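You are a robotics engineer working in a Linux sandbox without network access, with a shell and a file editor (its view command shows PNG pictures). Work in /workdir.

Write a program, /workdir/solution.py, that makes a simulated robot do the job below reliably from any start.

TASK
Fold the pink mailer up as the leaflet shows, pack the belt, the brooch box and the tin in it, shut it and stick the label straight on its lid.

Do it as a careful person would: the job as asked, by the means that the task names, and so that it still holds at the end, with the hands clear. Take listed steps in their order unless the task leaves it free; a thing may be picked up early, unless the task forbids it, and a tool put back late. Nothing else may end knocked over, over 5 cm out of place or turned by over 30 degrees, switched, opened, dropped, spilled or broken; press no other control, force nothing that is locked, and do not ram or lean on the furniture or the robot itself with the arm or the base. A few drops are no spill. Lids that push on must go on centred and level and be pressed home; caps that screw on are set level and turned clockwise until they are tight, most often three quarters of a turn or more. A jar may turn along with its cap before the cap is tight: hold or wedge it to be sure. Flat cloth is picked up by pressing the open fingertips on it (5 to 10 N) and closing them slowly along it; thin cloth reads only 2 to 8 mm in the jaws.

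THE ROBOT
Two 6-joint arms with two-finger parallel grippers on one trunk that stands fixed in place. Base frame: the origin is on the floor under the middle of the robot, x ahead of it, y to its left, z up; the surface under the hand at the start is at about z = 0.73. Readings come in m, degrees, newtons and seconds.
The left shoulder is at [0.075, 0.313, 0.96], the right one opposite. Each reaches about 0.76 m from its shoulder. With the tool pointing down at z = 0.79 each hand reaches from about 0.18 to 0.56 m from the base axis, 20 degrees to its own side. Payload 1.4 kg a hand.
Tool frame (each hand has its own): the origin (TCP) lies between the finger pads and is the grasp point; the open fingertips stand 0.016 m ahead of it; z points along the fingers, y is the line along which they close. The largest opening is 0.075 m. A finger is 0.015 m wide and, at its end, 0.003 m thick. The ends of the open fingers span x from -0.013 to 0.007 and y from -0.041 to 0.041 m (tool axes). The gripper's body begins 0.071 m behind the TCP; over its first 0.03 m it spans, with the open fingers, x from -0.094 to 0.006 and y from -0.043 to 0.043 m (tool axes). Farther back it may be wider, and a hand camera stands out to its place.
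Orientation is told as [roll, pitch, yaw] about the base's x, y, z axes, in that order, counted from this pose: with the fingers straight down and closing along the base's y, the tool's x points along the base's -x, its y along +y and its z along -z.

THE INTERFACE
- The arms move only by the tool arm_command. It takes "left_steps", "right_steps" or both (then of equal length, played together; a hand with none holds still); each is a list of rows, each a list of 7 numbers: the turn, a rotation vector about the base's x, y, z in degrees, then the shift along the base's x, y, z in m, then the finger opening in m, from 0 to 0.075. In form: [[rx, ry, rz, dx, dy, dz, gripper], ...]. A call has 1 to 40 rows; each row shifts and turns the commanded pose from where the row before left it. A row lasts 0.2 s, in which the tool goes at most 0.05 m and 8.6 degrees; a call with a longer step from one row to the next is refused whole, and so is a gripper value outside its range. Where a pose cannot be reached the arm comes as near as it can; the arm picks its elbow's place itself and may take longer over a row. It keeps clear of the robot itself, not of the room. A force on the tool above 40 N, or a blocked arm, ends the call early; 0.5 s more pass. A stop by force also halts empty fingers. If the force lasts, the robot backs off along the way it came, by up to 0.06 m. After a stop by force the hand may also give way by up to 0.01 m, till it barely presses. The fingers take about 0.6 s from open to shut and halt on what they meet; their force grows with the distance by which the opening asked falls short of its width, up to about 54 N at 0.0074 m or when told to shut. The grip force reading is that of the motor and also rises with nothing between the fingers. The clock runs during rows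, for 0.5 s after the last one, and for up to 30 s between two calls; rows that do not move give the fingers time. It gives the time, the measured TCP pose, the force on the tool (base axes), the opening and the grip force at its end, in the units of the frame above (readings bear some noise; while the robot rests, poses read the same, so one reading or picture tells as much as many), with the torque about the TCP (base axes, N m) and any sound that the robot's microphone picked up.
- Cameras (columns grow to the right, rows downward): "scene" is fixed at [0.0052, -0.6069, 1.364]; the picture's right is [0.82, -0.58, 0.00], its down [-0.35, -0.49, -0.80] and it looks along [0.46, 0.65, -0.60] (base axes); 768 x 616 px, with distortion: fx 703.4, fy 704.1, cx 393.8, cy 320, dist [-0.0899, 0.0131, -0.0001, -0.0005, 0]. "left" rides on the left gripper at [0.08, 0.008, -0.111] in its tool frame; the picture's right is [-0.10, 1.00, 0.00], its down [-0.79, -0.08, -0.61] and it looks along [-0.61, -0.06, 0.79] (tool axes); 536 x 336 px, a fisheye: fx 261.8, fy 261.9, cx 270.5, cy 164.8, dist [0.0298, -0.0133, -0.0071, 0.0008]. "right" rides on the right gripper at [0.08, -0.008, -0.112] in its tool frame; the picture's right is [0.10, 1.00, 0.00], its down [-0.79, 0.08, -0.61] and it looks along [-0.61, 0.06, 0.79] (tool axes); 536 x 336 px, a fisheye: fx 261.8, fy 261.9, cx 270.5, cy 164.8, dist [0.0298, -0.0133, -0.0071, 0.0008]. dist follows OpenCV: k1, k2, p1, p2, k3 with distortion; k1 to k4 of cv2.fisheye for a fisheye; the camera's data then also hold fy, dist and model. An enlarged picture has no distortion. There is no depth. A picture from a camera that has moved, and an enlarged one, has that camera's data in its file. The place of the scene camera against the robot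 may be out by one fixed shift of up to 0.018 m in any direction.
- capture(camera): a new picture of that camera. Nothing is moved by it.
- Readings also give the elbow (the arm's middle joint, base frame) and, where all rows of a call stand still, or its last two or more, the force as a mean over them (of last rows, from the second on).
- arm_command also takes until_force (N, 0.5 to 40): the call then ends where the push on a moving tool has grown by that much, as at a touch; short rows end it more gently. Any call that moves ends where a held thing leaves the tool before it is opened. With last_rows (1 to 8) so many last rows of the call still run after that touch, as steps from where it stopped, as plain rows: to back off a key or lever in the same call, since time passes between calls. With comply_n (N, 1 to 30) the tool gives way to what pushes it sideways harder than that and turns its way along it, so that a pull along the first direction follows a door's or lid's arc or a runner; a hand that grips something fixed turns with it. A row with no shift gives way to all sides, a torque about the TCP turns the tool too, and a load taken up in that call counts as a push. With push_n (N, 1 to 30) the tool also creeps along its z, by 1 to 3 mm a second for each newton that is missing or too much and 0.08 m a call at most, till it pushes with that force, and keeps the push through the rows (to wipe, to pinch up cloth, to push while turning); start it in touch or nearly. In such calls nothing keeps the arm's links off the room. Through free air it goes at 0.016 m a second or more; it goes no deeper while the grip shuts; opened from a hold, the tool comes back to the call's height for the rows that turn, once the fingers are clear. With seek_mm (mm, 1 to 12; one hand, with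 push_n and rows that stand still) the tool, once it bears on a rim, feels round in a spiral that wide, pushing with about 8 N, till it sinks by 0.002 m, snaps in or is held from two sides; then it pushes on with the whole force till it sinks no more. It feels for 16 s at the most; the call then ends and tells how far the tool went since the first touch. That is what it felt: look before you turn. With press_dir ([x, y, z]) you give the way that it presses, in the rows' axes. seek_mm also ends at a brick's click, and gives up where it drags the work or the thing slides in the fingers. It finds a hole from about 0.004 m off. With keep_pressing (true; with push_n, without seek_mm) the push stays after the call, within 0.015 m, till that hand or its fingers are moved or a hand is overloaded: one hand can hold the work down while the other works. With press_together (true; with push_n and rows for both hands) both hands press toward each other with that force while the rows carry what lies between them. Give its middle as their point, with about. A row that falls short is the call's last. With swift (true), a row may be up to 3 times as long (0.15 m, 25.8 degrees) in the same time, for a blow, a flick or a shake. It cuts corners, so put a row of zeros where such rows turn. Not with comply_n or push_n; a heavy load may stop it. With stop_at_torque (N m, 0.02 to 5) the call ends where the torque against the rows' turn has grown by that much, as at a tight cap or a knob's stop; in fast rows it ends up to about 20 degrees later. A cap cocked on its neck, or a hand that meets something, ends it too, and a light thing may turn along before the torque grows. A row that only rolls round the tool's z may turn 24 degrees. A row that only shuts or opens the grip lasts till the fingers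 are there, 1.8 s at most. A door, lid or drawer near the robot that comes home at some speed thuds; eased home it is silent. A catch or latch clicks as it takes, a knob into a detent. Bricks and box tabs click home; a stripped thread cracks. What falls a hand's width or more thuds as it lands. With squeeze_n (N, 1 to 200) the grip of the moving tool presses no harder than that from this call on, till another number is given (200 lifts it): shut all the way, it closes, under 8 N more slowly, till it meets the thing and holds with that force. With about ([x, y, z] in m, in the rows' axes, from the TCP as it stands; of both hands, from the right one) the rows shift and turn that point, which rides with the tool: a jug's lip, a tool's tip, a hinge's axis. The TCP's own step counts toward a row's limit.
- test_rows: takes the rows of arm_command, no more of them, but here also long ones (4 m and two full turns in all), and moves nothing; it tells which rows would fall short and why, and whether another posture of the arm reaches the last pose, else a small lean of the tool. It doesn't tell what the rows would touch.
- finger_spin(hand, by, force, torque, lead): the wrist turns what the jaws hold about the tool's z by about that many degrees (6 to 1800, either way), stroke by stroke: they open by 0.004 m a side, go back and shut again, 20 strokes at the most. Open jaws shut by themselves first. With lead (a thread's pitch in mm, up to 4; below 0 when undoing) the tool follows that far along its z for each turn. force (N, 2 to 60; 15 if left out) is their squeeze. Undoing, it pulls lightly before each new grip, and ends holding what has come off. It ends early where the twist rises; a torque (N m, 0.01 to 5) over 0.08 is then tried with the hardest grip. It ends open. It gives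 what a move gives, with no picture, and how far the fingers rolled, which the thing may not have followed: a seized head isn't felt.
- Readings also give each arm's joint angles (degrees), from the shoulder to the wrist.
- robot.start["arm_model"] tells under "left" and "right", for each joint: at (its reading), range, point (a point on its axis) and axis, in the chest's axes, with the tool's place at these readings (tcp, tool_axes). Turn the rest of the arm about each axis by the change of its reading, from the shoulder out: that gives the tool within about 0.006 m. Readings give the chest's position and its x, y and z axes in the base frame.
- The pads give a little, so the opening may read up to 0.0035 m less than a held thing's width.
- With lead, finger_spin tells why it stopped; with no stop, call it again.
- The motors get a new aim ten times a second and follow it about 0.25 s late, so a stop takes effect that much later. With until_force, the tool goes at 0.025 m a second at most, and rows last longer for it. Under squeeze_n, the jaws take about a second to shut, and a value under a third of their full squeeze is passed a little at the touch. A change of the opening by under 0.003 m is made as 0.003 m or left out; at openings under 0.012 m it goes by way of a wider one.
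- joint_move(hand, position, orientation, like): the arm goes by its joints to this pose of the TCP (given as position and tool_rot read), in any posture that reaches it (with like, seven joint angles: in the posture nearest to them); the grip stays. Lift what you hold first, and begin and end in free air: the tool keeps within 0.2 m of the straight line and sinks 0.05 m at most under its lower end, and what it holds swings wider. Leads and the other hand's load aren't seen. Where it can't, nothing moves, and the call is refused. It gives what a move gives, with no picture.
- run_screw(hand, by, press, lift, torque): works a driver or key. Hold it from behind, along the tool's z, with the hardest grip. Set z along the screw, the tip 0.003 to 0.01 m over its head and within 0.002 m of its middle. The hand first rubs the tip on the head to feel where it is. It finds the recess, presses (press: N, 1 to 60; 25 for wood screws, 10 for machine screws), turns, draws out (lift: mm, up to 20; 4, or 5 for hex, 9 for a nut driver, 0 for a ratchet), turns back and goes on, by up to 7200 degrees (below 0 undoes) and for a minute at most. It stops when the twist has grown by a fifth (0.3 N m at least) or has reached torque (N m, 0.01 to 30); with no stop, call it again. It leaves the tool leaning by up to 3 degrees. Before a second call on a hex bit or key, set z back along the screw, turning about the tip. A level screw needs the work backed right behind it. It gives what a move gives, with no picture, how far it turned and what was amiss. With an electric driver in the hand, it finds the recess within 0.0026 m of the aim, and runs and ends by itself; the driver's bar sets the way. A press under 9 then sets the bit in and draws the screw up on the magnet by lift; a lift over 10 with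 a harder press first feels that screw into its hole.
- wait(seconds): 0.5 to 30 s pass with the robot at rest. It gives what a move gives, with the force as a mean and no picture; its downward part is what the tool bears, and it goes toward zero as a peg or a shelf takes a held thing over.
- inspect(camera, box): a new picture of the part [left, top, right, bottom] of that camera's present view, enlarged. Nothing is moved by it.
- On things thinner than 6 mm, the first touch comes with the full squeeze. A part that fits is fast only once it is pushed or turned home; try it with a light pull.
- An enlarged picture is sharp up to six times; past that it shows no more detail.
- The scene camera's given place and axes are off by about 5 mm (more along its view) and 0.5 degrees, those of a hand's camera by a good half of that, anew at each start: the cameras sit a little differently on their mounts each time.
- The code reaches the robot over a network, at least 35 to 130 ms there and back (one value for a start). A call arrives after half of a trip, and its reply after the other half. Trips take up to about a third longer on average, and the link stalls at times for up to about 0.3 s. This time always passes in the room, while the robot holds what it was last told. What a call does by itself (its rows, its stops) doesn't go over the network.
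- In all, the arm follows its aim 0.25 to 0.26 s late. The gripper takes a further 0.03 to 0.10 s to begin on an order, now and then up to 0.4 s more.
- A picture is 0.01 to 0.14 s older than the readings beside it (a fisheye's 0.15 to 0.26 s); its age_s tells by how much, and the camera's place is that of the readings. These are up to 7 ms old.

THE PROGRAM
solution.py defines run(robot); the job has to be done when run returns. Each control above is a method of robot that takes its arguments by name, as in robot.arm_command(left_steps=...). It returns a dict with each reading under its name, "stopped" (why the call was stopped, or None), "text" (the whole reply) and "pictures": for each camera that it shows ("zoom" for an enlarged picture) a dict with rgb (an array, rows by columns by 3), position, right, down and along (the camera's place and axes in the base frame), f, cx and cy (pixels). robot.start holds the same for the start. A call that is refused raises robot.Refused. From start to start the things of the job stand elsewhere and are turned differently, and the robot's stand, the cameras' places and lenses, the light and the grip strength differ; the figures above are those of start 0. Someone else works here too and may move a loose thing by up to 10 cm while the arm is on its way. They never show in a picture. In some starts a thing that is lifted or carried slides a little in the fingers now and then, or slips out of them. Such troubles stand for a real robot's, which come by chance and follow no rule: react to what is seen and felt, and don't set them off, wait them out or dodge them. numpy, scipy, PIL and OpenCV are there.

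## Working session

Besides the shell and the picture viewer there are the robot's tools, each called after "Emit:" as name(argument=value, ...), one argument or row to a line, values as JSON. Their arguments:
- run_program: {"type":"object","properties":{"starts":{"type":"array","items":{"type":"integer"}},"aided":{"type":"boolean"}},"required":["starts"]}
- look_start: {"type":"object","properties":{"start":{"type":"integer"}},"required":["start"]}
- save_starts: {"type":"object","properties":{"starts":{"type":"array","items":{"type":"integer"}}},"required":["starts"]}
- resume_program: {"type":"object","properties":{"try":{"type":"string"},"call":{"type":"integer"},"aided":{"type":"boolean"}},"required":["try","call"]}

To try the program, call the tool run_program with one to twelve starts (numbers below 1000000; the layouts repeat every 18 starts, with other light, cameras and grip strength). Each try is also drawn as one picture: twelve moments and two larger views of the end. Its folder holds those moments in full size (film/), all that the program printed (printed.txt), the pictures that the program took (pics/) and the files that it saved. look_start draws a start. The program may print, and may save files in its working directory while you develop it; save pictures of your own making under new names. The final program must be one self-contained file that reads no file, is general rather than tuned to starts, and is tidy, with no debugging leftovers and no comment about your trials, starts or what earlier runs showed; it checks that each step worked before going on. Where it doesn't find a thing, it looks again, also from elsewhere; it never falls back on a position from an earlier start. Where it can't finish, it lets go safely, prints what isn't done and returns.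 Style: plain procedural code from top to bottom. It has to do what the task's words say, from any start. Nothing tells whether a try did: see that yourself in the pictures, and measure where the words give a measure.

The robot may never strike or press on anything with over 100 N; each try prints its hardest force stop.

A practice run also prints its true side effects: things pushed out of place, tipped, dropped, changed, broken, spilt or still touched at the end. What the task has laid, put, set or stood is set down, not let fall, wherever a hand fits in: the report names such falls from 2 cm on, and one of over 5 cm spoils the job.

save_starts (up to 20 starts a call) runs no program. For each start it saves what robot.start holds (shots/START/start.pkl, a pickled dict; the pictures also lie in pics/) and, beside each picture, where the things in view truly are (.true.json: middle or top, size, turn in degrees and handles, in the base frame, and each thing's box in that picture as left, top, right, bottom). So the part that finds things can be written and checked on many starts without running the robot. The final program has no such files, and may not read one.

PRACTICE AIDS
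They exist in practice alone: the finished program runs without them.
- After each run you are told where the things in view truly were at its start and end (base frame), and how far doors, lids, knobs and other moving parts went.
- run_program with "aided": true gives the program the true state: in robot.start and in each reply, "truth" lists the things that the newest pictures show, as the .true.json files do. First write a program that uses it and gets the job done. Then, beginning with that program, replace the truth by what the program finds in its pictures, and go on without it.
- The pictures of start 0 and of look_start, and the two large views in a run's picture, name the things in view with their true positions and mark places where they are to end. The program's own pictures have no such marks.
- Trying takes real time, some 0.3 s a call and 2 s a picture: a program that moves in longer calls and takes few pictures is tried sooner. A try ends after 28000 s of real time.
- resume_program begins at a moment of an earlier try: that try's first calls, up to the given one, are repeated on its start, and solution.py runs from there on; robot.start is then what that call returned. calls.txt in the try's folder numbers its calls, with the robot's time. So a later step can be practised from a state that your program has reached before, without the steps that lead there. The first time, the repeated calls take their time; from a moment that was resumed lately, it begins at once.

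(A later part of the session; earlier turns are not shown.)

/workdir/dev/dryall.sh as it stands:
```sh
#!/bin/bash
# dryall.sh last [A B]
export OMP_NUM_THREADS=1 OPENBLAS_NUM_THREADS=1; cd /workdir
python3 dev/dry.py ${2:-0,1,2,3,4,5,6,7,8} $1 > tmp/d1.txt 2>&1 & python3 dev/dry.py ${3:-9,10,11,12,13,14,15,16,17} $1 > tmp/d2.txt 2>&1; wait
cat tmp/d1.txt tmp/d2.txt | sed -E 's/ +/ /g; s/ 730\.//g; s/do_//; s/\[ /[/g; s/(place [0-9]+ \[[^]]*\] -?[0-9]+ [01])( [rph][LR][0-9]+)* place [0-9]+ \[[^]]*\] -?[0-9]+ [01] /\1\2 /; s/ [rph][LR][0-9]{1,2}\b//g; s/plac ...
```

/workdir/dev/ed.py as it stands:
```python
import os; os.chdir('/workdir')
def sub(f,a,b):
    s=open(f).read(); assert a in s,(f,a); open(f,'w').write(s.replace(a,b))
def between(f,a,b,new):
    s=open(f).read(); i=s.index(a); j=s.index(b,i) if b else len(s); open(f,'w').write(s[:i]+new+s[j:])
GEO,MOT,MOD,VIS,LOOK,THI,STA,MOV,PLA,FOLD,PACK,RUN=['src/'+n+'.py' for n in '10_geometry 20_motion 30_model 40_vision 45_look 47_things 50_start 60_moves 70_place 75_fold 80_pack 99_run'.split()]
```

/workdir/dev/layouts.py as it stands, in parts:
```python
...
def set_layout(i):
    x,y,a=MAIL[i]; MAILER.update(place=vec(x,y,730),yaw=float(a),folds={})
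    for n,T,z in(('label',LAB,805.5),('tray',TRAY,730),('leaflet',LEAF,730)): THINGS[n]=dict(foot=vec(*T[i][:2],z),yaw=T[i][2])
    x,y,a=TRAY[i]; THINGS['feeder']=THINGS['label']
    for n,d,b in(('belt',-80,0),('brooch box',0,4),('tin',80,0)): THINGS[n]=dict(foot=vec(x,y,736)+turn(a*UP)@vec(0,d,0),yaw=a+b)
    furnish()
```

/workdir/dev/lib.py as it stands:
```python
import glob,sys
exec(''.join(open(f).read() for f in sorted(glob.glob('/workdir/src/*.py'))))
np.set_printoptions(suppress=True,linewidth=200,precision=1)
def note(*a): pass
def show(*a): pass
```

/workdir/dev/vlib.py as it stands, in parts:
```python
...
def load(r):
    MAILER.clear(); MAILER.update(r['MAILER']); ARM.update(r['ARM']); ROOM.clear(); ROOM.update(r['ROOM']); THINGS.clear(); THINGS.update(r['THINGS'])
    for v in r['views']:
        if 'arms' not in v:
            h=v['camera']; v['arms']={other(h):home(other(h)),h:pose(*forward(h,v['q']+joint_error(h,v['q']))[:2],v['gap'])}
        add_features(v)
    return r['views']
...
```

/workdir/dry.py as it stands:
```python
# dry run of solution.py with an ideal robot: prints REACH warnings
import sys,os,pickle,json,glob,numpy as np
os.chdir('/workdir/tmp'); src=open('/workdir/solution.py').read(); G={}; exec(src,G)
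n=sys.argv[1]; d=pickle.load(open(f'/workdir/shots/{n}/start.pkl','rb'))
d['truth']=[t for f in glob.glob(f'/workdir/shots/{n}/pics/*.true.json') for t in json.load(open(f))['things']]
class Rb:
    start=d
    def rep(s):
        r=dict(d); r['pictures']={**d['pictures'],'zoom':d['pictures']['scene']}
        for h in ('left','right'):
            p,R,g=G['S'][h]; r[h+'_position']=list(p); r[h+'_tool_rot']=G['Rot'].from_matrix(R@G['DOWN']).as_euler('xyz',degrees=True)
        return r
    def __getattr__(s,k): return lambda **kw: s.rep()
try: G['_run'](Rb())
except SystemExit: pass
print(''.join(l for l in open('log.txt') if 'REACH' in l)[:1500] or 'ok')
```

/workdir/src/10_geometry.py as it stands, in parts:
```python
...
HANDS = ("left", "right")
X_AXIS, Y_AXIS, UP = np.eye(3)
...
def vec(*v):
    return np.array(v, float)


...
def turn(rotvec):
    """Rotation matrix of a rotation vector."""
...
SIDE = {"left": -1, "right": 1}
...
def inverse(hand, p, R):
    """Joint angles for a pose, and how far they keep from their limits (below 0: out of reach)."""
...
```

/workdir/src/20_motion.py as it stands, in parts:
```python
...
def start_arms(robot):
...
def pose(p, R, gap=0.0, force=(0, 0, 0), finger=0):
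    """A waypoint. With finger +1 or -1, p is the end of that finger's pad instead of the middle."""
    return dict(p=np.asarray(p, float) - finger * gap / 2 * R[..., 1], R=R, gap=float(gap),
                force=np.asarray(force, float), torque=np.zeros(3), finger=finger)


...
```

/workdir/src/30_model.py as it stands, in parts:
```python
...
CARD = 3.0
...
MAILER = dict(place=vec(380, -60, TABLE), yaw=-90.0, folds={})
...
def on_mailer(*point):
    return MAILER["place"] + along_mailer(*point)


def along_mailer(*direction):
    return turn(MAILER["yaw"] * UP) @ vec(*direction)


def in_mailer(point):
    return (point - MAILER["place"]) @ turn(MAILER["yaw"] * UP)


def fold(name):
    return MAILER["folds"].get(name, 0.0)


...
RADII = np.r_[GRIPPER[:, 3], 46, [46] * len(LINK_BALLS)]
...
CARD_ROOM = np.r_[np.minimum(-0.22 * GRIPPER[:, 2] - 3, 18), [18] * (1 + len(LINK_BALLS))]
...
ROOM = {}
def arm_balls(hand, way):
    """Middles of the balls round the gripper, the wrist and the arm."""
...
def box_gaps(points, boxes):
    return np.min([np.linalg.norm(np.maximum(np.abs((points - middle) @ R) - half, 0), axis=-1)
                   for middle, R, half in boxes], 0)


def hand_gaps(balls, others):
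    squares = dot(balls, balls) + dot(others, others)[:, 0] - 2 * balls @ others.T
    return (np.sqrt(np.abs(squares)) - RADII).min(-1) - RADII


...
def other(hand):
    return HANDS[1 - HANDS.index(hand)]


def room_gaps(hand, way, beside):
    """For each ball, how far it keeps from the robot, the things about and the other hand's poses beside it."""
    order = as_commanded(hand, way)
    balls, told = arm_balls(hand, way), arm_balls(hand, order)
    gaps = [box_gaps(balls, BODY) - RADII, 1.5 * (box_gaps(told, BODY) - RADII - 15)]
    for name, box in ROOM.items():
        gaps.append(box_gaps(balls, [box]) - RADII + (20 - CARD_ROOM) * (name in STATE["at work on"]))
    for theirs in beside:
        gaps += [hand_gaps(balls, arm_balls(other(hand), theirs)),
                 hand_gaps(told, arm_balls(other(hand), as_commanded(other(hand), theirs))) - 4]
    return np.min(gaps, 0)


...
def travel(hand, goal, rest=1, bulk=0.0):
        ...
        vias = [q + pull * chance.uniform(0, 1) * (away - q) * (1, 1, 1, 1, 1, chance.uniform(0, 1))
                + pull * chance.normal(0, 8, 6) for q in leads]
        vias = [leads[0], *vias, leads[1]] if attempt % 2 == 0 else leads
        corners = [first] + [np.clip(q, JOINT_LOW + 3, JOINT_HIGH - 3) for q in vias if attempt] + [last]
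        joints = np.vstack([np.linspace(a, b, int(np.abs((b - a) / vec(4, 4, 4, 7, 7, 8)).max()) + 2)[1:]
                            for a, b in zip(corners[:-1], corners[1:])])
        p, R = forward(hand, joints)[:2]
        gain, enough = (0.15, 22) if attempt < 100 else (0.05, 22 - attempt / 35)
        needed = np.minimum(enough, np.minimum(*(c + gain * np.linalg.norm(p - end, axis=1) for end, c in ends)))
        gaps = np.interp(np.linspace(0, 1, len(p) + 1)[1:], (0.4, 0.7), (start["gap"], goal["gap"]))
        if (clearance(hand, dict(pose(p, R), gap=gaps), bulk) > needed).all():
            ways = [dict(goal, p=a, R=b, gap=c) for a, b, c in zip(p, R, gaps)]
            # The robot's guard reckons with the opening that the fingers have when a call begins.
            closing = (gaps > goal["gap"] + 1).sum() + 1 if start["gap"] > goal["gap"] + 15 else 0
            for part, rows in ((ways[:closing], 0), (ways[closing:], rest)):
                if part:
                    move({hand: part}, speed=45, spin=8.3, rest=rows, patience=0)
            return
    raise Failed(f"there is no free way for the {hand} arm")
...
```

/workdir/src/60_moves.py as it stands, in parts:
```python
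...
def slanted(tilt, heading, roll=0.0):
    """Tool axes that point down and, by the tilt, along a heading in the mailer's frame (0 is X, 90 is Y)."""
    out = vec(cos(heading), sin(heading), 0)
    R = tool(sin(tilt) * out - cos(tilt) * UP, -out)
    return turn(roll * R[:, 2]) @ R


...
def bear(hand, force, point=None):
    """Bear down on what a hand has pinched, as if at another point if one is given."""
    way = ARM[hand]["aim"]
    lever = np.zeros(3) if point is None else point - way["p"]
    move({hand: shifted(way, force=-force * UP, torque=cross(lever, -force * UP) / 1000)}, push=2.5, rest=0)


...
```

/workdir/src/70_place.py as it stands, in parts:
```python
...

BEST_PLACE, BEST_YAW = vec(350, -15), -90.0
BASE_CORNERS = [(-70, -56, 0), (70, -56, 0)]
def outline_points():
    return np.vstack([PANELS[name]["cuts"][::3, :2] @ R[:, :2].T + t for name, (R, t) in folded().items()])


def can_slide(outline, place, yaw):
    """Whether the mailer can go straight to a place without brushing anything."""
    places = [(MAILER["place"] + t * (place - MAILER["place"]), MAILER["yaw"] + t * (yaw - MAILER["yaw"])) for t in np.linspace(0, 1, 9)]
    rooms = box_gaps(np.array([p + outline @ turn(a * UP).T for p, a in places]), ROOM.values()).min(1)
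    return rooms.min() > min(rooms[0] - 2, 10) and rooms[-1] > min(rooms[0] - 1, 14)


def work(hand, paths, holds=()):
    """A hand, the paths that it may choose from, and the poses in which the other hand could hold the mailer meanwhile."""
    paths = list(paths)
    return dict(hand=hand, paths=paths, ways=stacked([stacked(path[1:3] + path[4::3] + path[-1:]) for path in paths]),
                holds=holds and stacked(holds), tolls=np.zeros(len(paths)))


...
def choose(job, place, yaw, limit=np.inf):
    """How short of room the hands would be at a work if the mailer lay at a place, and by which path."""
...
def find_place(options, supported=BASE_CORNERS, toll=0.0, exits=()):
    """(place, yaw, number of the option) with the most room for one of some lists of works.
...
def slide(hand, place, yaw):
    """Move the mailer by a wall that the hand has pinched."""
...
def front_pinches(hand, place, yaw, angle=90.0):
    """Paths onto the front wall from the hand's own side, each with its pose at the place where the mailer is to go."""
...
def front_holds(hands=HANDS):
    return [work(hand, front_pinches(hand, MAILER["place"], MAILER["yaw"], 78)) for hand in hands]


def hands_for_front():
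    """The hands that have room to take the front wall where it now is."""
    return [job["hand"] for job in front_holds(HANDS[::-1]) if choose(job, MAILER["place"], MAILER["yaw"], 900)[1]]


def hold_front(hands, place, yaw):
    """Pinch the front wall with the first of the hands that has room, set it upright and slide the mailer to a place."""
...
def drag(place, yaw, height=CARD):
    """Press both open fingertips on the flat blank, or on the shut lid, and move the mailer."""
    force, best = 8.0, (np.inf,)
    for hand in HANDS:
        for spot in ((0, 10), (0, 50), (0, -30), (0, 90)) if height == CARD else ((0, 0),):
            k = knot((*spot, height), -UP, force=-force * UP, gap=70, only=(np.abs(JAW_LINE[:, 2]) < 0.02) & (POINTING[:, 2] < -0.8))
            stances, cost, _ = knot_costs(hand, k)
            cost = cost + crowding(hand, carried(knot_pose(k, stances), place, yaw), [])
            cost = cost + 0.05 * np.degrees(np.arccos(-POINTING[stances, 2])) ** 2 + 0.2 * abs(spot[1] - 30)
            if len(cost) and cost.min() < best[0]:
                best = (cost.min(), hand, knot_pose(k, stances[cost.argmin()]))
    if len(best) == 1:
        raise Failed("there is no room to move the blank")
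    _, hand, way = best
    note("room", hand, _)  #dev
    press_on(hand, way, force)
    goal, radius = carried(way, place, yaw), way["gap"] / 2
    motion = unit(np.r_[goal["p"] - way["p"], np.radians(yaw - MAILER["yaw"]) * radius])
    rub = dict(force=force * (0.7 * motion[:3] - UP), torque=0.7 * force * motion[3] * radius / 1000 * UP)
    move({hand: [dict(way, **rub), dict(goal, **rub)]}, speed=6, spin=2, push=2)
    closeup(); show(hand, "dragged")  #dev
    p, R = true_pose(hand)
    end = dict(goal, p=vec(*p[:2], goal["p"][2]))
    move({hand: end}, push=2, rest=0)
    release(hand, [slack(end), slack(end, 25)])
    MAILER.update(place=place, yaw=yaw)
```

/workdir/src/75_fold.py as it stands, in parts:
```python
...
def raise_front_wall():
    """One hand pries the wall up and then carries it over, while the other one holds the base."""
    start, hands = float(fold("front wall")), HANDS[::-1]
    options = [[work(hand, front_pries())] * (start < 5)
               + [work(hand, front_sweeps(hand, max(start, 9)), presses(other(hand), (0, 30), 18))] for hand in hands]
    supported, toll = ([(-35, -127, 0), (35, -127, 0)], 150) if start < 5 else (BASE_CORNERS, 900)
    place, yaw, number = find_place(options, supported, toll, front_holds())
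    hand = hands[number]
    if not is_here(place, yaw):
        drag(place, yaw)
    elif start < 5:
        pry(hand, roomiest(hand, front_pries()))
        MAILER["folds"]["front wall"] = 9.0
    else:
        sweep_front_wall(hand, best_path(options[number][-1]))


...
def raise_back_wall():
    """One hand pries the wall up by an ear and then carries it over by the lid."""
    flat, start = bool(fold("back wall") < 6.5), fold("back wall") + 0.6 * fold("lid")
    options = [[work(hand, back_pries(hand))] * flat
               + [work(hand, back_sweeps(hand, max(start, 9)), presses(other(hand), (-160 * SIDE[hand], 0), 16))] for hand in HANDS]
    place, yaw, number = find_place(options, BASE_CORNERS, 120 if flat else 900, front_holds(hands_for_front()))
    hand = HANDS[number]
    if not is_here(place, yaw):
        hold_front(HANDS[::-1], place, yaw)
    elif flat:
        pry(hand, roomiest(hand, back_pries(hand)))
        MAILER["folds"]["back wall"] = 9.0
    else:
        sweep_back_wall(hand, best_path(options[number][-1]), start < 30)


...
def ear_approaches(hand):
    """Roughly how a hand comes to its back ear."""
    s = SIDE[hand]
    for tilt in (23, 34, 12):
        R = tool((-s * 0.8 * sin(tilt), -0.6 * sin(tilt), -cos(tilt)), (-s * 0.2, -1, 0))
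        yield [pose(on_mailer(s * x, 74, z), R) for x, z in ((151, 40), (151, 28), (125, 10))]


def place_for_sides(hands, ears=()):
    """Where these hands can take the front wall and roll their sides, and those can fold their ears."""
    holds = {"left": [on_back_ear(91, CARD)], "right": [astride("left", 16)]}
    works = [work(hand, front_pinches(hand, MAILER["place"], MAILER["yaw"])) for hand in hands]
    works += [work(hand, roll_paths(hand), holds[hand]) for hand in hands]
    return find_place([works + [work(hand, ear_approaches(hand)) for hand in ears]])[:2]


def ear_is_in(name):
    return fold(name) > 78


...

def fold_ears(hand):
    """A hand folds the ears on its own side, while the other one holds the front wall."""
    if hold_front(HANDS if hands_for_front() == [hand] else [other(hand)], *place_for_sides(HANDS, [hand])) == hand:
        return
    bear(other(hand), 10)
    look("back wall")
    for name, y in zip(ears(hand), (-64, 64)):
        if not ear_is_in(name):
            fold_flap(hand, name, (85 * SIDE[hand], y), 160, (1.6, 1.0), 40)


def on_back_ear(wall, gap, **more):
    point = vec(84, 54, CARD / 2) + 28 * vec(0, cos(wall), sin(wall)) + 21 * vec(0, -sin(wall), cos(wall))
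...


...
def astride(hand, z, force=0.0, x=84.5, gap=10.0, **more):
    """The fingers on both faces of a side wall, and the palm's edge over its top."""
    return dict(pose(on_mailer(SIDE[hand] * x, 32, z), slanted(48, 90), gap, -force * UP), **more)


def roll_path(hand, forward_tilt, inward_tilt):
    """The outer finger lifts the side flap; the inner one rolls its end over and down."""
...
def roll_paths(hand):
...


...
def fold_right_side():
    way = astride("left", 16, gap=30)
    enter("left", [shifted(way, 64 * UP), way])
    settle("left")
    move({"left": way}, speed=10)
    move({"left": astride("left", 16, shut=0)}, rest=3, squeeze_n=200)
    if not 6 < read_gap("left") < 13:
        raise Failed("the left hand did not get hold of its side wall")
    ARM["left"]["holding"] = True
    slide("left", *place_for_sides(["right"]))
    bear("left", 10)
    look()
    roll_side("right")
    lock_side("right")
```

```bash
cd /workdir && cat dev/vlib.py dev/vw.py; cat tmp/d1.txt tmp/d2.txt | cut -c1-200 | tail -40
```

```text
exec(open('/workdir/dev/lib.py').read()); sys.path.insert(0,'/workdir/dev'); from vw import *; import time
def load(r):
    MAILER.clear(); MAILER.update(r['MAILER']); ARM.update(r['ARM']); ROOM.clear(); ROOM.update(r['ROOM']); THINGS.clear(); THINGS.update(r['THINGS'])
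    for v in r['views']:
        if 'arms' not in v:
            h=v['camera']; v['arms']={other(h):home(other(h)),h:pose(*forward(h,v['q']+joint_error(h,v['q']))[:2],v['gap'])}
        add_features(v)
    return r['views']
def centre(r,n):
    T=r['T0']; o=T.get('o',vec(400,-50,0)); return turn(T['y']*UP)@(1000*vec(*r['truth'][n]['centre'])-o)+o+T['d']*vec(1,1,0)
def draw_thing(im,v,n,t,col=(255,0,0)):
    S=SHAPES[n]
    for z in {0,S['height']}:
        for u in project(v,t['foot']+S['points']@turn(t['yaw']*UP).T+z*UP): cv2.circle(im,tuple((u*16).astype(int)),12,col,-1,cv2.LINE_AA,4)
def truth_mailer(r):
    m=r['truth']['pink mailer']; c=centre(r,'pink mailer')
    return dict(place=vec(c[0],c[1],r['MAILER']['place'][2]),yaw=m['yaw']+r['T0']['y'],folds={k:t['now'] for k,t in r['truth'].items() if 'now' in t})
def draw_mailer(im,v,m,col=(0,255,0),k=1):
    for name,(R,t) in panel_frames(m).items():
        o=PANELS[name]['outline']; P=edge_samples([np.vstack([o,o[:1]])],5)[:,:2]@R[:,:2].T+t
        P=P+np.sign((v['eye']-t)@R[:,2])*1.5*R[:,2]
        P=P[first_hit(panel_frames(m),v['eye'],P)>0.975]
        if len(P):
            for u in project(v,P): cv2.circle(im,tuple(((u*k+(k-1)/2)*16).astype(int)),9,col,-1,cv2.LINE_AA,4)
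    return im
import pickle,glob,sys,cv2,numpy as np
def records(run):
    f=open(sorted(glob.glob(f'/workdir/runs/{run}*'),key=len)[0]+'/views.pkl','rb')
    while 1:
        try: yield pickle.load(f)
        except (EOFError,pickle.UnpicklingError): return
def sheet(ims,cols,w,out='/workdir/tmp/a.png'):
    ims=[cv2.resize(i,(w,int(w*i.shape[0]/i.shape[1])),interpolation=cv2.INTER_AREA if w<i.shape[1] else cv2.INTER_CUBIC) for i in ims]; h=max(i.shape[0] for i in ims)
    S=np.zeros((h*((len(ims)+cols-1)//cols),w*cols,3),np.uint8)
    for k,i in enumerate(ims): S[k//cols*h:k//cols*h+i.shape[0],k%cols*w:k%cols*w+w]=i
    cv2.imwrite(out,S[...,::-1])
if __name__=='__main__':
    ims=[]
    for run in sys.argv[1].split(','):
        R=[r for r in records(run) if r['kind']==sys.argv[2] or str(r['n']) in sys.argv[2].split(',')]
        for r in R: ims+=[v['rgb'] for v in r['views']]
    sheet(ims,int(sys.argv[3]),int(sys.argv[4]))
   do_right_ears place 248 [454. -75. 730.] -106 0 rL0 pR142 pR7093 (200s)
   do_left_ears place 155 [414. -30. 730.] -66 0 rR0 pL83 pL129 (112s)
   do_left_side rLinf FAILED there is no room for the left hand to work
layout 1 (470, -51, -54)
   do_front_wall place 230 [438. -30. 730.] -90 0 rR4 place 78 [438. -30. 730.] -90 0 rR0 place 78 [438. -30. 730.] -90 0 rR0 hL12 (5s)
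   do_back_wall place 108 [438. -30. 730.] -90 1 rR0 place 78 [438. -30. 730.] -90 0 rL0 hR84 hR0 (5s)
   do_right_ears place 153 [ 382. -105.  730.] -74 0 rL0 pR79 pR287 (119s)
   do_left_ears place 91 [ 374. -165.  730.] -82 0 rR0 pL83 pL110 (63s)
   do_left_side rL185 (1s)
   do_right_side place 70 [ 374. -180.  730.] -82 0 rR49 (32s)
layout 2 (272, 52, -105)
   do_front_wall place 920 [302. 120. 730.] -130 1 rL4 place 766 [302. 120. 730.] -130 1 rL357 place 410 [302. 120. 730.] -130 1 rL228 hR1 (17s)
   do_back_wall place 275 [286.  90. 730.] -114 0 rRinf FAILED there is no room to take hold of the front wall
layout 3 (342, -30, -108)
   do_front_wall place 101 [342. -30. 730.] -108 1 rL46 place 55 [342. -30. 730.] -108 1 rL3 hR1 (7s)
   do_back_wall place 21 [342. -30. 730.] -108 0 rL0 place 21 [342. -30. 730.] -108 0 rL0 hR126 hR5 (6s)
layout 9 (297, -24, -96)
   do_front_wall place 224 [334.  30. 730.] -58 0 rL4 place 70 [334.  30. 730.] -58 0 rR0 place 70 [334.  30. 730.] -58 0 rR0 hL1 (11s)
   do_back_wall place 75 [334.  30. 730.] -58 0 rL0 place 75 [334.  30. 730.] -58 0 rL5 hR167 hR7 (6s)
   do_right_ears FAILED there is no place where the hands have room
layout 10 (330, -8, -109)
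   do_front_wall place 174 [358.  30. 730.] -90 0 rL4 place 22 [358.  30. 730.] -90 0 rR0 place 22 [358.  30. 730.] -90 0 rR18 hL5 (12s)
   do_back_wall place 4 [358.  30. 730.] -90 0 rL0 place 4 [358.  30. 730.] -90 0 rL0 hR154 hR48 (5s)
   do_right_ears place 278 [462.  45. 730.] -114 0 rL0 pR108 pR807 (99s)
   do_left_ears place 207 [454.  45. 730.] -66 0 rR0 pL84 pL142 (87s)
   do_left_side rL94 (0s)
   do_right_side place 121 [382. 135. 730.] -106 0 rR389 (40s)
layout 11 (459, -152, -127)
   do_front_wall place 228 [ 422. -105.  730.] -82 0 rR4 place 75 [ 422. -105.  730.] -82 0 rR0 place 75 [ 422. -105.  730.] -82 0 rR6 hL5 (4s)
   do_back_wall place 99 [ 422. -105.  730.] -82 1 rR0 place 69 [ 422. -105.  730.] -82 0 rL0 hR84 hR4 (5s)
   do_right_ears place 92 [ 374. -165.  730.] -82 0 rL0 pR81 pR503 (45s)
   do_left_ears place 96 [ 366. -165.  730.] -82 0 rR0 pL84 pL110 (45s)
   do_left_side rL185 (1s)
   do_right_side place 74 [ 358. -180.  730.] -82 0 rR49 (36s)
layout 12 (312, -157, -88)
   do_front_wall place 177 [342. -75. 730.] -74 0 rL4 place 22 [342. -75. 730.] -74 0 rR0 place 22 [342. -75. 730.] -74 0 rR0 hL1 (7s)
   do_back_wall place 29 [342. -75. 730.] -74 0 rL0 place 29 [342. -75. 730.] -74 0 rL7 hR222 hR0 (5s)
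   do_right_ears place 134 [ 398. -135.  730.] -82 0 rL0 pR97 pR217 (80s)
   do_left_ears place 119 [ 398. -105.  730.] -74 0 rR0 pL83 pL110 (73s)
   do_left_side rL185 (0s)
```

```bash
cd /workdir && kill -- -$(cat /tmp/bash_jobs.1000/054d18dbb618/pid); cat > tmp/e.py <<'E'
exec(open('/workdir/dev/ed.py').read())
sub(MOD,"hand_gaps(balls, arm_balls(other(hand), theirs)),","hand_gaps(balls, arm_balls(other(hand), theirs)) + 0.8 * CARD_ROOM - 4,")
sub(FOLD,"""    works = [work(hand, front_pinches(hand, MAILER["place"], MAILER["yaw"])) for hand in hands]
    works += [work(hand, roll_paths(hand), holds[hand]) for hand in hands]
""","""    works = [work(hand, [roll_path(hand, 35, 30)[-8:]], holds[hand]) for hand in hands]
    works += [work(hand, paths) for hand in hands for paths in (front_pinches(hand, MAILER["place"], MAILER["yaw"]), roll_paths(hand))]
""")
E
python3 tmp/e.py; cat > tmp/hh2.py <<'E'
exec(open('/workdir/dev/lib.py').read()); exec(open('/workdir/dev/layouts.py').read())
import pickle,time
class Rb: start=pickle.load(open('/workdir/shots/16/start.pkl','rb'))
start_arms(Rb()); set_layout(3); ROOM.clear()
holds = {"left": [on_back_ear(91, CARD)], "right": [astride("left", 16)]}
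W=[work(hand, [roll_path(hand, 35, 30)[-8:]], holds[hand]) for hand in HANDS]+[work(hand, paths) for hand in HANDS for paths in (front_pinches(hand, MAILER["place"], MAILER["yaw"]), roll_paths(hand))]+[work(h,ear_approaches(h)) for h in HANDS]
for x0 in (310,330,350,370,390,410,430):
  for y0,yaw in((0,-90),(30,-82),(-60,-90)):
    t=time.time(); print(x0,y0,yaw,[f'{choose(j,vec(x0,y0,730),yaw)[0]:.0f}' for j in W],f'{time.time()-t:.2f}')
E
export OMP_NUM_THREADS=1 OPENBLAS_NUM_THREADS=1; python3 tmp/hh2.py
```

```text
310 0 -90 ['inf', 'inf', '0', 'inf', '0', 'inf', '0', '0'] 0.03
310 30 -82 ['inf', 'inf', '0', 'inf', '0', '381', '0', '0'] 0.03
310 -60 -90 ['inf', 'inf', '0', 'inf', '0', 'inf', '0', '0'] 0.03
330 0 -90 ['inf', 'inf', '0', '91', '0', '91', '0', '0'] 0.03
330 30 -82 ['inf', 'inf', '0', 'inf', '0', '0', '0', '0'] 0.04
330 -60 -90 ['inf', 'inf', '0', '78', '0', '97', '0', '0'] 0.03
350 0 -90 ['inf', 'inf', '0', '0', '0', '0', '0', '0'] 0.05
350 30 -82 ['inf', 'inf', '0', '0', '0', '0', '0', '0'] 0.05
350 -60 -90 ['inf', 'inf', '0', '0', '0', '0', '0', '0'] 0.05
370 0 -90 ['inf', 'inf', '0', '0', '0', '0', '0', '0'] 0.05
370 30 -82 ['inf', 'inf', '0', '13', '0', '0', '0', '0'] 0.05
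370 -60 -90 ['inf', 'inf', '0', '0', '0', '0', '0', '0'] 0.05
390 0 -90 ['353', '352', '0', '0', '0', '0', '0', '0'] 0.05
390 30 -82 ['301', '329', '0', '0', '0', '0', '0', '384'] 0.05
390 -60 -90 ['254', '289', '0', '0', '0', '0', '0', '0'] 0.05
410 0 -90 ['223', '219', '0', '0', '0', '0', '0', '0'] 0.05
410 30 -82 ['187', '204', '0', '0', '0', '0', '0', 'inf'] 0.05
410 -60 -90 ['155', '177', '0', '0', '0', '0', '363', '0'] 0.05
430 0 -90 ['130', '126', '0', '0', '0', '0', 'inf', 'inf'] 0.04
430 30 -82 ['106', '117', '0', '0', '0', '0', '0', 'inf'] 0.05
430 -60 -90 ['85', '99', '0', '0', '0', '0', 'inf', '0'] 0.04
```

```bash
cd /workdir && cat > tmp/hh.py <<'E'
exec(open('/workdir/dev/lib.py').read()); exec(open('/workdir/dev/layouts.py').read())
import pickle
class Rb: start=pickle.load(open('/workdir/shots/16/start.pkl','rb'))
start_arms(Rb()); set_layout(3); ROOM.clear()
def gap(a,b):
    out=[]
    for f in (lambda h,w:w, as_commanded):
        A,B=arm_balls('left',f('left',a)),arm_balls('right',f('right',b))
        d=np.linalg.norm(A[:,None]-B,axis=2)-RADII[:,None]-RADII
        i,j=np.unravel_index(d.argmin(),d.shape); out.append(f'{d.min():.0f}'+(f'({i},{j})' if (i,j)!=(75,75) else ''))
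    return '/'.join(out)
for x0 in (350,390):
    MAILER.update(place=vec(x0,0,730),yaw=-90)
    for F in (0,5,10):
        ear=on_back_ear(91,3,force=-F*UP)
        print(x0,F,[gap(w,ear) for w in roll_path('left',35,30)[-8:]+[astride('left',18),astride('left',11,12),astride('left',11,24)]])
    print(inverse('right',ear['p'],ear['R'])[0], arm_balls('right',ear)[73:77].round())
E
python3 tmp/hh.py; grep -h "other arm" runs/0[67]*/log.txt | cut -c1-250 | head -20
```

```text
350 0 ['78(45,75)/75(45,75)', '74(47,75)/74(47,75)', '71/69', '64/62', '56/56', '37/37', '20/21', '0/-1', '7/5', '8/34', '8/45']
350 5 ['78(45,75)/72(43,75)', '74(47,75)/70(45,75)', '71/71(47,75)', '64/70', '56/62', '37/43', '20/26', '0/2', '7/8', '8/29', '8/39']
350 10 ['78(45,75)/71(43,75)', '74(47,75)/68(43,75)', '71/68(43,75)', '64/72(45,75)', '56/71', '37/52', '20/34', '0/9', '7/15', '8/28', '8/37']
[ 43.8  26.8 136.  -18.6 119.3  34.1] [[245. -84. 819.]
 [228. -84. 795.]
 [323. -48. 957.]
 [270. -99. 949.]]
390 0 ['83(45,75)/80(45,75)', '78(47,75)/79(47,75)', '78(47,75)/75', '70/69', '63/63', '45/45', '27/28', '8/7', '15/13', '16/44', '16/53']
390 5 ['83(45,75)/75(43,75)', '78(47,75)/73(45,75)', '78(47,75)/74(47,75)', '70/76', '63/69', '45/51', '27/33', '8/10', '15/16', '16/37', '16/45']
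390 10 ['83(45,75)/73(43,75)', '78(47,75)/70(43,75)', '78(47,75)/70(43,75)', '70/73(45,75)', '63/79', '45/60', '27/42', '8/18', '15/23', '16/35', '16/42']
[ 39.2  30.8 128.8 -17.4 116.5  29.9] [[285. -84. 819.]
 [268. -84. 795.]
 [364. -52. 959.]
 [308. -98. 949.]]
274 TROUBLE the arms cannot make a move: left hand would fall short: row 18, 19 (row 18: the arm would meet the other arm; short by 0.026 m and 1.0 degrees; no clear posture reaches the last pose from here; it does with the tool turned by [-14.0, -2.
304 TROUBLE the arms cannot make a move: left hand would fall short: row 18, 19 (row 18: the arm would meet the other arm; short by 0.025 m and 1.0 degrees; no clear posture reaches the last pose from here; it does with the tool turned by [-14.0, -2.
334 TROUBLE the arms cannot make a move: left hand would fall short: row 18, 19 (row 18: the arm would meet the other arm; short by 0.029 m and 2.0 degrees; no clear posture reaches the last pose from here; it does with the tool turned by [-8.0, -12.
364 TROUBLE the arms cannot make a move: left hand would fall short: row 18, 19 (row 18: the arm would meet the other arm; short by 0.027 m and 1.0 degrees; no clear posture reaches the last pose from here; it does with the tool turned by [-14.0, -2.
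<run_path>.Failed: the arms cannot make a move: right hand would fall short: row 7, 8, 9, 10 (row 7: the arm would meet the other arm; short by 0.005 m and 0.0 degrees; no clear posture reaches the last pose from here; it does with the tool turned by
```

```bash
cd /workdir && cat > tmp/e.py <<'E'
exec(open('/workdir/dev/ed.py').read())
sub(FOLD,'''    """The fingers on both faces of a side wall, and the palm's edge over its top."""
    return dict(pose(on_mailer(SIDE[hand] * x, 32, z), slanted(48, 90), gap, -force * UP), **more)''',
'''    """The fingers on both faces of a side wall, and the palm's edge over its top. An open hand leans away from the other."""
    R = turn(along_mailer(0, SIDE[hand] * (gap - 10) / 6, 0)) @ slanted(48, 90)
    return dict(pose(on_mailer(SIDE[hand] * x, 32, z), R, gap, -force * UP), **more)''')
sub(FOLD,'''{"left": [on_back_ear(91, CARD)], "right": [astride("left", 16)]}''','''{"left": [on_back_ear(91, CARD, force=-10 * UP)], "right": [astride("left", 16, 10)]}''')
sub(FOLD,'''[roll_path(hand, 35, 30)[-8:]]''','''[[astride(hand, 18)] * 3]''')
sub('tmp/hh2.py','''{"left": [on_back_ear(91, CARD)], "right": [astride("left", 16)]}''','''{"left": [on_back_ear(91, CARD, force=-10 * UP)], "right": [astride("left", 16, 10)]}''')
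sub('tmp/hh2.py','''[roll_path(hand, 35, 30)[-8:]]''','''[[astride(hand, 18)] * 3]''')
E
python3 tmp/e.py; export OMP_NUM_THREADS=1 OPENBLAS_NUM_THREADS=1; python3 tmp/hh.py | head -3; python3 tmp/hh2.py
```

```text
350 0 ['78(45,75)/75(45,75)', '74(47,75)/74(47,75)', '71/69', '64/62', '56/56', '37/37', '20/21', '10/8', '7/5', '8/34', '8/45']
350 5 ['78(45,75)/72(43,75)', '74(47,75)/70(45,75)', '71/71(47,75)', '64/70', '56/62', '37/43', '20/26', '10/12', '7/8', '8/29', '8/39']
350 10 ['78(45,75)/71(43,75)', '74(47,75)/68(43,75)', '71/68(43,75)', '64/72(45,75)', '56/71', '37/52', '20/34', '10/19', '7/15', '8/28', '8/37']
310 0 -90 ['inf', 'inf', '0', 'inf', '0', 'inf', '0', '0'] 0.05
310 30 -82 ['inf', 'inf', '0', 'inf', '0', '381', '0', '0'] 0.04
310 -60 -90 ['inf', 'inf', '0', 'inf', '0', 'inf', '0', '0'] 0.05
330 0 -90 ['inf', 'inf', '0', '91', '0', '91', '0', '0'] 0.04
330 30 -82 ['inf', 'inf', '0', 'inf', '0', '0', '0', '0'] 0.04
330 -60 -90 ['inf', '174', '0', '78', '0', '97', '0', '0'] 0.05
350 0 -90 ['167', '17', '0', '0', '0', '0', '0', '0'] 0.05
350 30 -82 ['141', '169', '0', '0', '0', '0', '0', '0'] 0.05
350 -60 -90 ['407', '2', '0', '0', '0', '0', '0', '0'] 0.04
370 0 -90 ['30', '0', '0', '0', '0', '0', '0', '0'] 0.04
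370 30 -82 ['49', '0', '0', '13', '0', '0', '0', '0'] 0.05
370 -60 -90 ['51', '0', '0', '0', '0', '0', '0', '0'] 0.05
390 0 -90 ['1', '0', '0', '0', '0', '0', '0', '0'] 0.05
390 30 -82 ['7', '0', '0', '0', '0', '0', '0', '384'] 0.05
390 -60 -90 ['9', '0', '0', '0', '0', '0', '0', '0'] 0.04
410 0 -90 ['0', '0', '0', '0', '0', '0', '0', '0'] 0.04
410 30 -82 ['0', '0', '0', '0', '0', '0', '0', 'inf'] 0.04
410 -60 -90 ['0', '0', '0', '0', '0', '0', '363', '0'] 0.05
430 0 -90 ['0', '0', '0', '0', '0', '0', 'inf', 'inf'] 0.04
430 30 -82 ['0', '0', '0', '0', '0', '0', '0', 'inf'] 0.05
430 -60 -90 ['0', '0', '0', '0', '0', '0', 'inf', '0'] 0.05
```

```bash
cd /workdir && cat > tmp/e.py <<'E'
exec(open('/workdir/dev/ed.py').read())
sub(FOLD,"120 if flat else 900, front_holds(hands_for_front()))","200 if flat else 900, front_holds())")
sub(FOLD,"        hold_front(HANDS[::-1], place, yaw)\n","        drag(place, yaw)\n")
sub(FOLD,"place, yaw, number = find_place(options, supported, toll, front_holds())","place, yaw, number = find_place(options, supported, toll)")
sub(PLA,"for spot in ((0, 10), (0, 50), (0, -30), (0, 90)) if height == CARD else ((0, 0),):","for spot in [(0, y) for y in (10, 50, -30, 90)[:1 if height > CARD or fold(\"back wall\") > 3 else 4]]:")
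E
python3 tmp/e.py; time timeout 560 dev/dryall.sh 7
```

```text
layout 0 (393, -79, -114) | front_wall @162 [374 -30] -90 0 @9 [374 -30] -90 0 | back_wall @18 [374 -30] -90 0 hR158 | right_ears @22 [374 15] -90 0 pR150 pR130 | left_ears @20 [374 15] -90 0 pL148 pL151 | left_side | right_side @6 [358 0] -90 0
layout 1 (470, -51, -54) | front_wall @230 [438 -30] -90 0 @88 [438 -30] -90 0 | back_wall @108 [438 -30] -90 1 | right_ears @24 [374 15] -90 0 pR150 pR130 | left_ears @20 [374 15] -90 0 pL148 pL117 | left_side | right_side @4 [366 0] -90 0
layout 2 (272, 52, -105) | front_wall @417 [310 135] -130 1 @237 [310 135] -130 1 | back_wall @356 [286 90] -114 0 @153 [286 90] -114 0 hR125 | right_ears @56 [382 90] -98 0 pR164 pR163 !!['right', 'left'][-38 -54 36]-3 | left_ears @42 [382 105] -90 0 pL114 | left_side | right_side @37 [366 105] -90 0
layout 3 (342, -30, -108) | front_wall @101 [342 -30] -108 1 | back_wall @21 [342 -30] -108 0 hR126 | right_ears @42 [366 15] -90 0 pR163 pR1073 | left_ears @25 [374 0] -98 0 pL112 pL123 | left_side | right_side @8 [366 15] -90 0
layout 4 (344, -44, -98) | front_wall @168 [350 -30] -82 0 @17 [350 -30] -82 0 | back_wall @4 [350 -30] -82 0 hR171 hR103 FAILED there is no free way for the right arm
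layout 5 (410, -113, -86) | front_wall @216 [422 -30] -90 0 @62 [422 -30] -90 0 | back_wall @82 [422 -30] -90 1 | right_ears @22 [374 -15] -98 0 pR169 pR130 | left_ears @20 [374 -15] -98 0 pL133 pL135 | left_side | right_side @5 [358 -15] -90 0
layout 6 (333, -42, -52) | front_wall @94 [333 -42] -52 0 | back_wall @209 [326 0] -90 0 @6 [326 0] -90 0 hR127 | right_ears @119 [358 45] -82 0 pR150 pR130 | left_ears @79 [398 15] -74 0 pL105 pL122 | left_side rL185 | right_side @24 [358 30] -90 0
layout 7 (461, -117, -95) | front_wall @300 [470 -60] -90 0 @147 [470 -60] -90 0 | back_wall @177 [470 -60] -90 1 | right_ears @27 [398 -15] -90 0 pR138 pR130 | left_ears @31 [398 -15] -90 0 pL136 pL133 | left_side | right_side @23 [398 -15] -90 0
layout 8 (501, -44, -52) | front_wall @313 [470 -30] -74 0 @160 [470 -30] -74 0 | back_wall @220 [390 -15] -90 0 @16 [390 -15] -90 0 hR142 | right_ears @19 [390 -15] -90 0 pR138 pR162 | left_ears @19 [390 -15] -90 0 pL136 pL110 | left_side | right_side @16 [390 -15] -90 0
layout 9 (297, -24, -96) | front_wall @224 [334 30] -58 0 @70 [334 30] -58 0 | back_wall @75 [334 30] -58 0 hR167 | right_ears FAILED there is no @where the hands have room
layout 10 (330, -8, -109) | front_wall @174 [358 30] -90 0 @22 [358 30] -90 0 | back_wall @4 [358 30] -90 0 hR133 | right_ears @24 [366 45] -90 0 pR154 pR406 | left_ears @23 [366 45] -90 0 pL128 pL122 | left_side | right_side @16 [366 45] -90 0
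layout 11 (459, -152, -127) | front_wall @228 [422 -105] -82 0 @75 [422 -105] -82 0 | back_wall @99 [422 -105] -82 1 | right_ears @39 [382 -75] -90 0 pR150 pR130 | left_ears @49 [374 -60] -90 0 pL148 pL134 | left_side | right_side @4 [358 -45] -90 0
layout 12 (312, -157, -88) | front_wall @177 [342 -75] -74 0 @22 [342 -75] -74 0 | back_wall @29 [342 -75] -74 0 hR220 | right_ears @31 [374 -75] -98 0 pR165 pR130 | left_ears @33 [390 -75] -90 0 pL154 pL111 | left_side | right_side @5 [358 -45] -90 0
layout 13 (347, -66, -88) | front_wall @155 [358 -45] -90 0 @4 [358 -45] -90 0 | back_wall @13 [358 -45] -90 0 hR158 hR193 | right_ears @17 [382 -15] -98 0 pR164 pR838 | left_ears @15 [382 -15] -98 0 pL117 pL126 | left_side | right_side @6 [366 0] -90 0
layout 14 (433, -158, -78) | front_wall @111 [433 -158] -78 0 | back_wall @269 [358 -150] -90 1 @30 [358 -150] -90 0 hR218 | right_ears @47 [374 -150] -90 0 pR188 | left_ears @304 [430 -150] -74 0 pL121 | left_side | right_side @10 [358 -30] -90 0
layout 15 (377, -116, -81) | front_wall @32 [377 -116] -81 0 | back_wall @66 [377 -116] -81 1 | right_ears @26 [374 15] -90 0 pR150 pR130 | left_ears @40 [366 45] -90 0 pL128 pL166 | left_side | right_side @7 [358 0] -90 0
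layout 16 (414, -95, -99) | front_wall @56 [414 -95] -99 0 | back_wall @205 [350 -30] -90 0 @0 [350 -30] -90 0 hR152 | right_ears @22 [374 15] -90 0 pR150 pR133 | left_ears @20 [374 15] -90 0 pL148 pL120 | left_side | right_side @6 [358 0] -90 0
layout 17 (442, -47, -81) | front_wall @91 [442 -47] -81 0 | back_wall @210 [374 -15] -90 0 @6 [374 -15] -90 0 hR153 | right_ears @17 [374 30] -90 0 pR150 pR215 | left_ears @14 [374 30] -90 0 pL145 pL110 | left_side | right_side @8 [374 0] -90 0
real	5m41.719s
user	10m8.164s
sys	0m57.402s
```

```bash
cd /workdir && export OMP_NUM_THREADS=1 OPENBLAS_NUM_THREADS=1; (V=1 python3 dev/dry.py 4 3 | tail -8 ) & cat > tmp/x.py <<'E'
_fp=find_place
def find_place(options,*a,**k):
    try: return _fp(options,*a,**k)
    except Failed:
        o=in_mailer(outline_points()); print({n:round(box_gaps(outline_points(),[b]).min()) for n,b in ROOM.items()},MAILER['folds'])
        for p in ((374,15,-90),(374,60,-90),(366,30,-74),(382,105,-90)):
            pl=vec(*p[:2],730); print(p,can_slide(o,pl,p[2]),[round(choose(j,pl,p[2])[0]) if choose(j,pl,p[2])[1] else None for j in options[0]],{n:round(box_gaps(pl+o@turn(p[2]*UP).T,[b]).min()) for n,b in ROOM.items()})
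        raise
E
EXP=tmp/x.py python3 dev/dry.py 9 4 | tail -7; wait
```

```text
       p[ 30. -10.   7.] tilt56 head-30 cam150 gap40 ik-50 room54 +hands-52 cardshort60@[  84.    0. -135.]
  hold right 171
    press p[  0. -10.   5.] tilt23 head120 cam-28 gap0 ik52 room77 +hands77 cardshort5@[ -8.  14. -70.]
  hold right 103
    press p[185. -10.   3.] tilt0 head0 cam-90 gap60 ik57 room14 +hands14 cardshort-4@[ 4.  2. -3.]
   travel p[185. -10.  28.] tilt0 head0 cam-90 gap60 ik52 room20 +hands20 cardshort11@[-79.  14. -70.] 1.6487317410689926 [ 14.7  34.5 109.6  35.9  90.    6.7]
   travel p[ 333. -148.  210.] tilt0 head0 cam-98 gap75 ik18 room95 +hands95 cardshort-186@[-40.  10. -55.] 95.37755232873558 [-18.8  -5.  114.9  70.1  90.  -18.8]
   do_back_wall FAILED there is no free way for the right arm
   do_back_wall place 75 [334.  30. 730.] -58 0 rL0 place 75 [334.  30. 730.] -58 0 rL5 hR167 hR7 (6s)
{'tray': 61, 'leaflet': 117, 'feeder': 43, 'label': 105, 'brooch box': 169, 'belt': 248, 'tin': 88} {'front wall': 82.0, 'back wall': 80.0, 'lid': 0.0}
(374, 15, -90) False [13, 0, 0, 0, 0, None, 3] {'tray': 17, 'leaflet': 174, 'feeder': 18, 'label': 89, 'brooch box': 112, 'belt': 168, 'tin': 59}
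(374, 60, -90) False [0, 2, 0, 17, 0, 3, 0] {'tray': 0, 'leaflet': 176, 'feeder': 61, 'label': 121, 'brooch box': 68, 'belt': 125, 'tin': 14}
(366, 30, -74) False [137, 1, 0, None, 0, None, None] {'tray': 7, 'leaflet': 133, 'feeder': 38, 'label': 101, 'brooch box': 105, 'belt': 179, 'tin': 43}
(382, 105, -90) False [0, 0, 0, 84, 0, 0, 3] {'tray': 0, 'leaflet': 171, 'feeder': 103, 'label': 160, 'brooch box': 23, 'belt': 80, 'tin': 4}
   do_right_ears FAILED there is no place where the hands have room
```

```bash
cd /workdir && cat > tmp/e.py <<'E'
exec(open('/workdir/dev/ed.py').read())
between(FOLD,"def place_for_sides","def ear_is_in",'''def roll_works(hand):
    """Rolling a side and locking it, beside the other hand that holds the mailer."""
    holding = on_back_ear(91, CARD, force=-10 * UP) if hand == "left" else astride("left", 16, 10)
    return [work(hand, [[astride(hand, 18)] * 3], [holding]), work(hand, roll_paths(hand))]


''')
between(FOLD,"def fold_ears","    bear(other(hand), 10)",'''def fold_ears(hand):
    """A hand folds the ears on its own side, while the other one holds the front wall."""
    works = front_holds() + [work(hand, ear_approaches(hand))] + (roll_works(hand) if hand == "left" else [])
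    if hold_front(HANDS if hands_for_front() == [hand] else [other(hand)], *find_place([works])[:2]) == hand:
        return
''')
sub(FOLD,'''slide("left", *place_for_sides(["right"]))''','''slide("left", *find_place([roll_works("right")])[:2])''')
sub(MOD,"""        needed = np.minimum(enough, np.minimum(*(c + gain * np.linalg.norm(p - end, axis=1) for end, c in ends)))
""","""        needed = np.minimum(enough, np.minimum(*(c + gain * np.linalg.norm(p - end, axis=1) for end, c in ends)))
        needed -= max(0, attempt - 200) / 30
""")
sub(PLA,"BEST_PLACE, BEST_YAW = vec(350, -15), -90.0","BEST_PLACE, BEST_YAW = vec(360, -15), -90.0")
E
python3 tmp/e.py; time timeout 570 dev/dryall.sh 7 2,4,9,3 6,13,14,10
```

```text
layout 2 (272, 52, -105) | front_wall @426 [310 135] -130 1 @246 [310 135] -130 1 | back_wall @370 [286 90] -114 0 @167 [286 90] -114 0 hR125 | right_ears @13 [358 60] -90 0 pR188 !!['right', 'left'][-38 -54 36]-1 pR472 | left_ears @16 [358 60] -90 0 pL108 pL110 | left_side | right_side @36 [366 105] -90 0
layout 4 (344, -44, -98) | front_wall @169 [350 -30] -82 0 @18 [350 -30] -82 0 | back_wall @5 [350 -30] -82 0 hR171 hR103 | right_ears @1 [358 -30] -90 0 pR163 pR204 !!['right', 'left'][-38 -54 36]-6 | left_ears @18 [374 15] -90 0 pL148 pL122 | left_side | right_side @6 [358 0] -90 0
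layout 9 (297, -24, -96) | front_wall @228 [342 45] -58 0 @73 [342 45] -58 0 | back_wall @92 [342 45] -58 0 hR165 | right_ears @27 [334 0] -82 0 pR168 pR788 | left_ears @17 [374 15] -90 0 pL155 pL110 | left_side | right_side @23 [366 60] -90 0
layout 3 (342, -30, -108) | front_wall @104 [342 -30] -108 1 | back_wall @24 [342 -30] -108 0 hR126 | right_ears @11 [366 0] -90 0 pR168 pR7122 | left_ears @16 [366 0] -98 0 pL117 pL114 | left_side | right_side @6 [366 15] -90 0
layout 6 (333, -42, -52) | front_wall @99 [333 -42] -52 0 | back_wall @215 [326 0] -90 0 @12 [326 0] -90 0 hR127 | right_ears @2 [358 -15] -90 0 pR168 pR175 !!['right', 'left'][-38 -54 36]-0 | left_ears @12 [374 -15] -98 0 pL117 pL123 | left_side | right_side @7 [374 30] -90 0
layout 13 (347, -66, -88) | front_wall @155 [358 -45] -90 0 @4 [358 -45] -90 0 | back_wall @12 [358 -45] -90 0 hR158 hR193 | right_ears @1 [358 -30] -90 0 pR164 pR968 | left_ears @19 [382 -15] -90 0 pL155 pL110 | left_side | right_side @8 [358 0] -90 0
layout 14 (433, -158, -78) | front_wall @95 [433 -158] -78 0 | back_wall @263 [366 -150] -90 1 @30 [366 -150] -90 0 hR199 | right_ears @30 [366 -150] -90 0 pR183 | left_ears @52 [374 -150] -82 0 pL121 | left_side rL185 | right_side @8 [358 -30] -90 0
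layout 10 (330, -8, -109) | front_wall @174 [358 30] -90 0 @21 [358 30] -90 0 | back_wall @3 [358 30] -90 0 hR133 | right_ears @2 [358 15] -90 0 pR168 pR7093 | left_ears @11 [366 15] -98 0 pL114 | left_side | right_side @16 [366 45] -90 0
real	2m48.300s
user	4m34.043s
sys	0m30.742s
```

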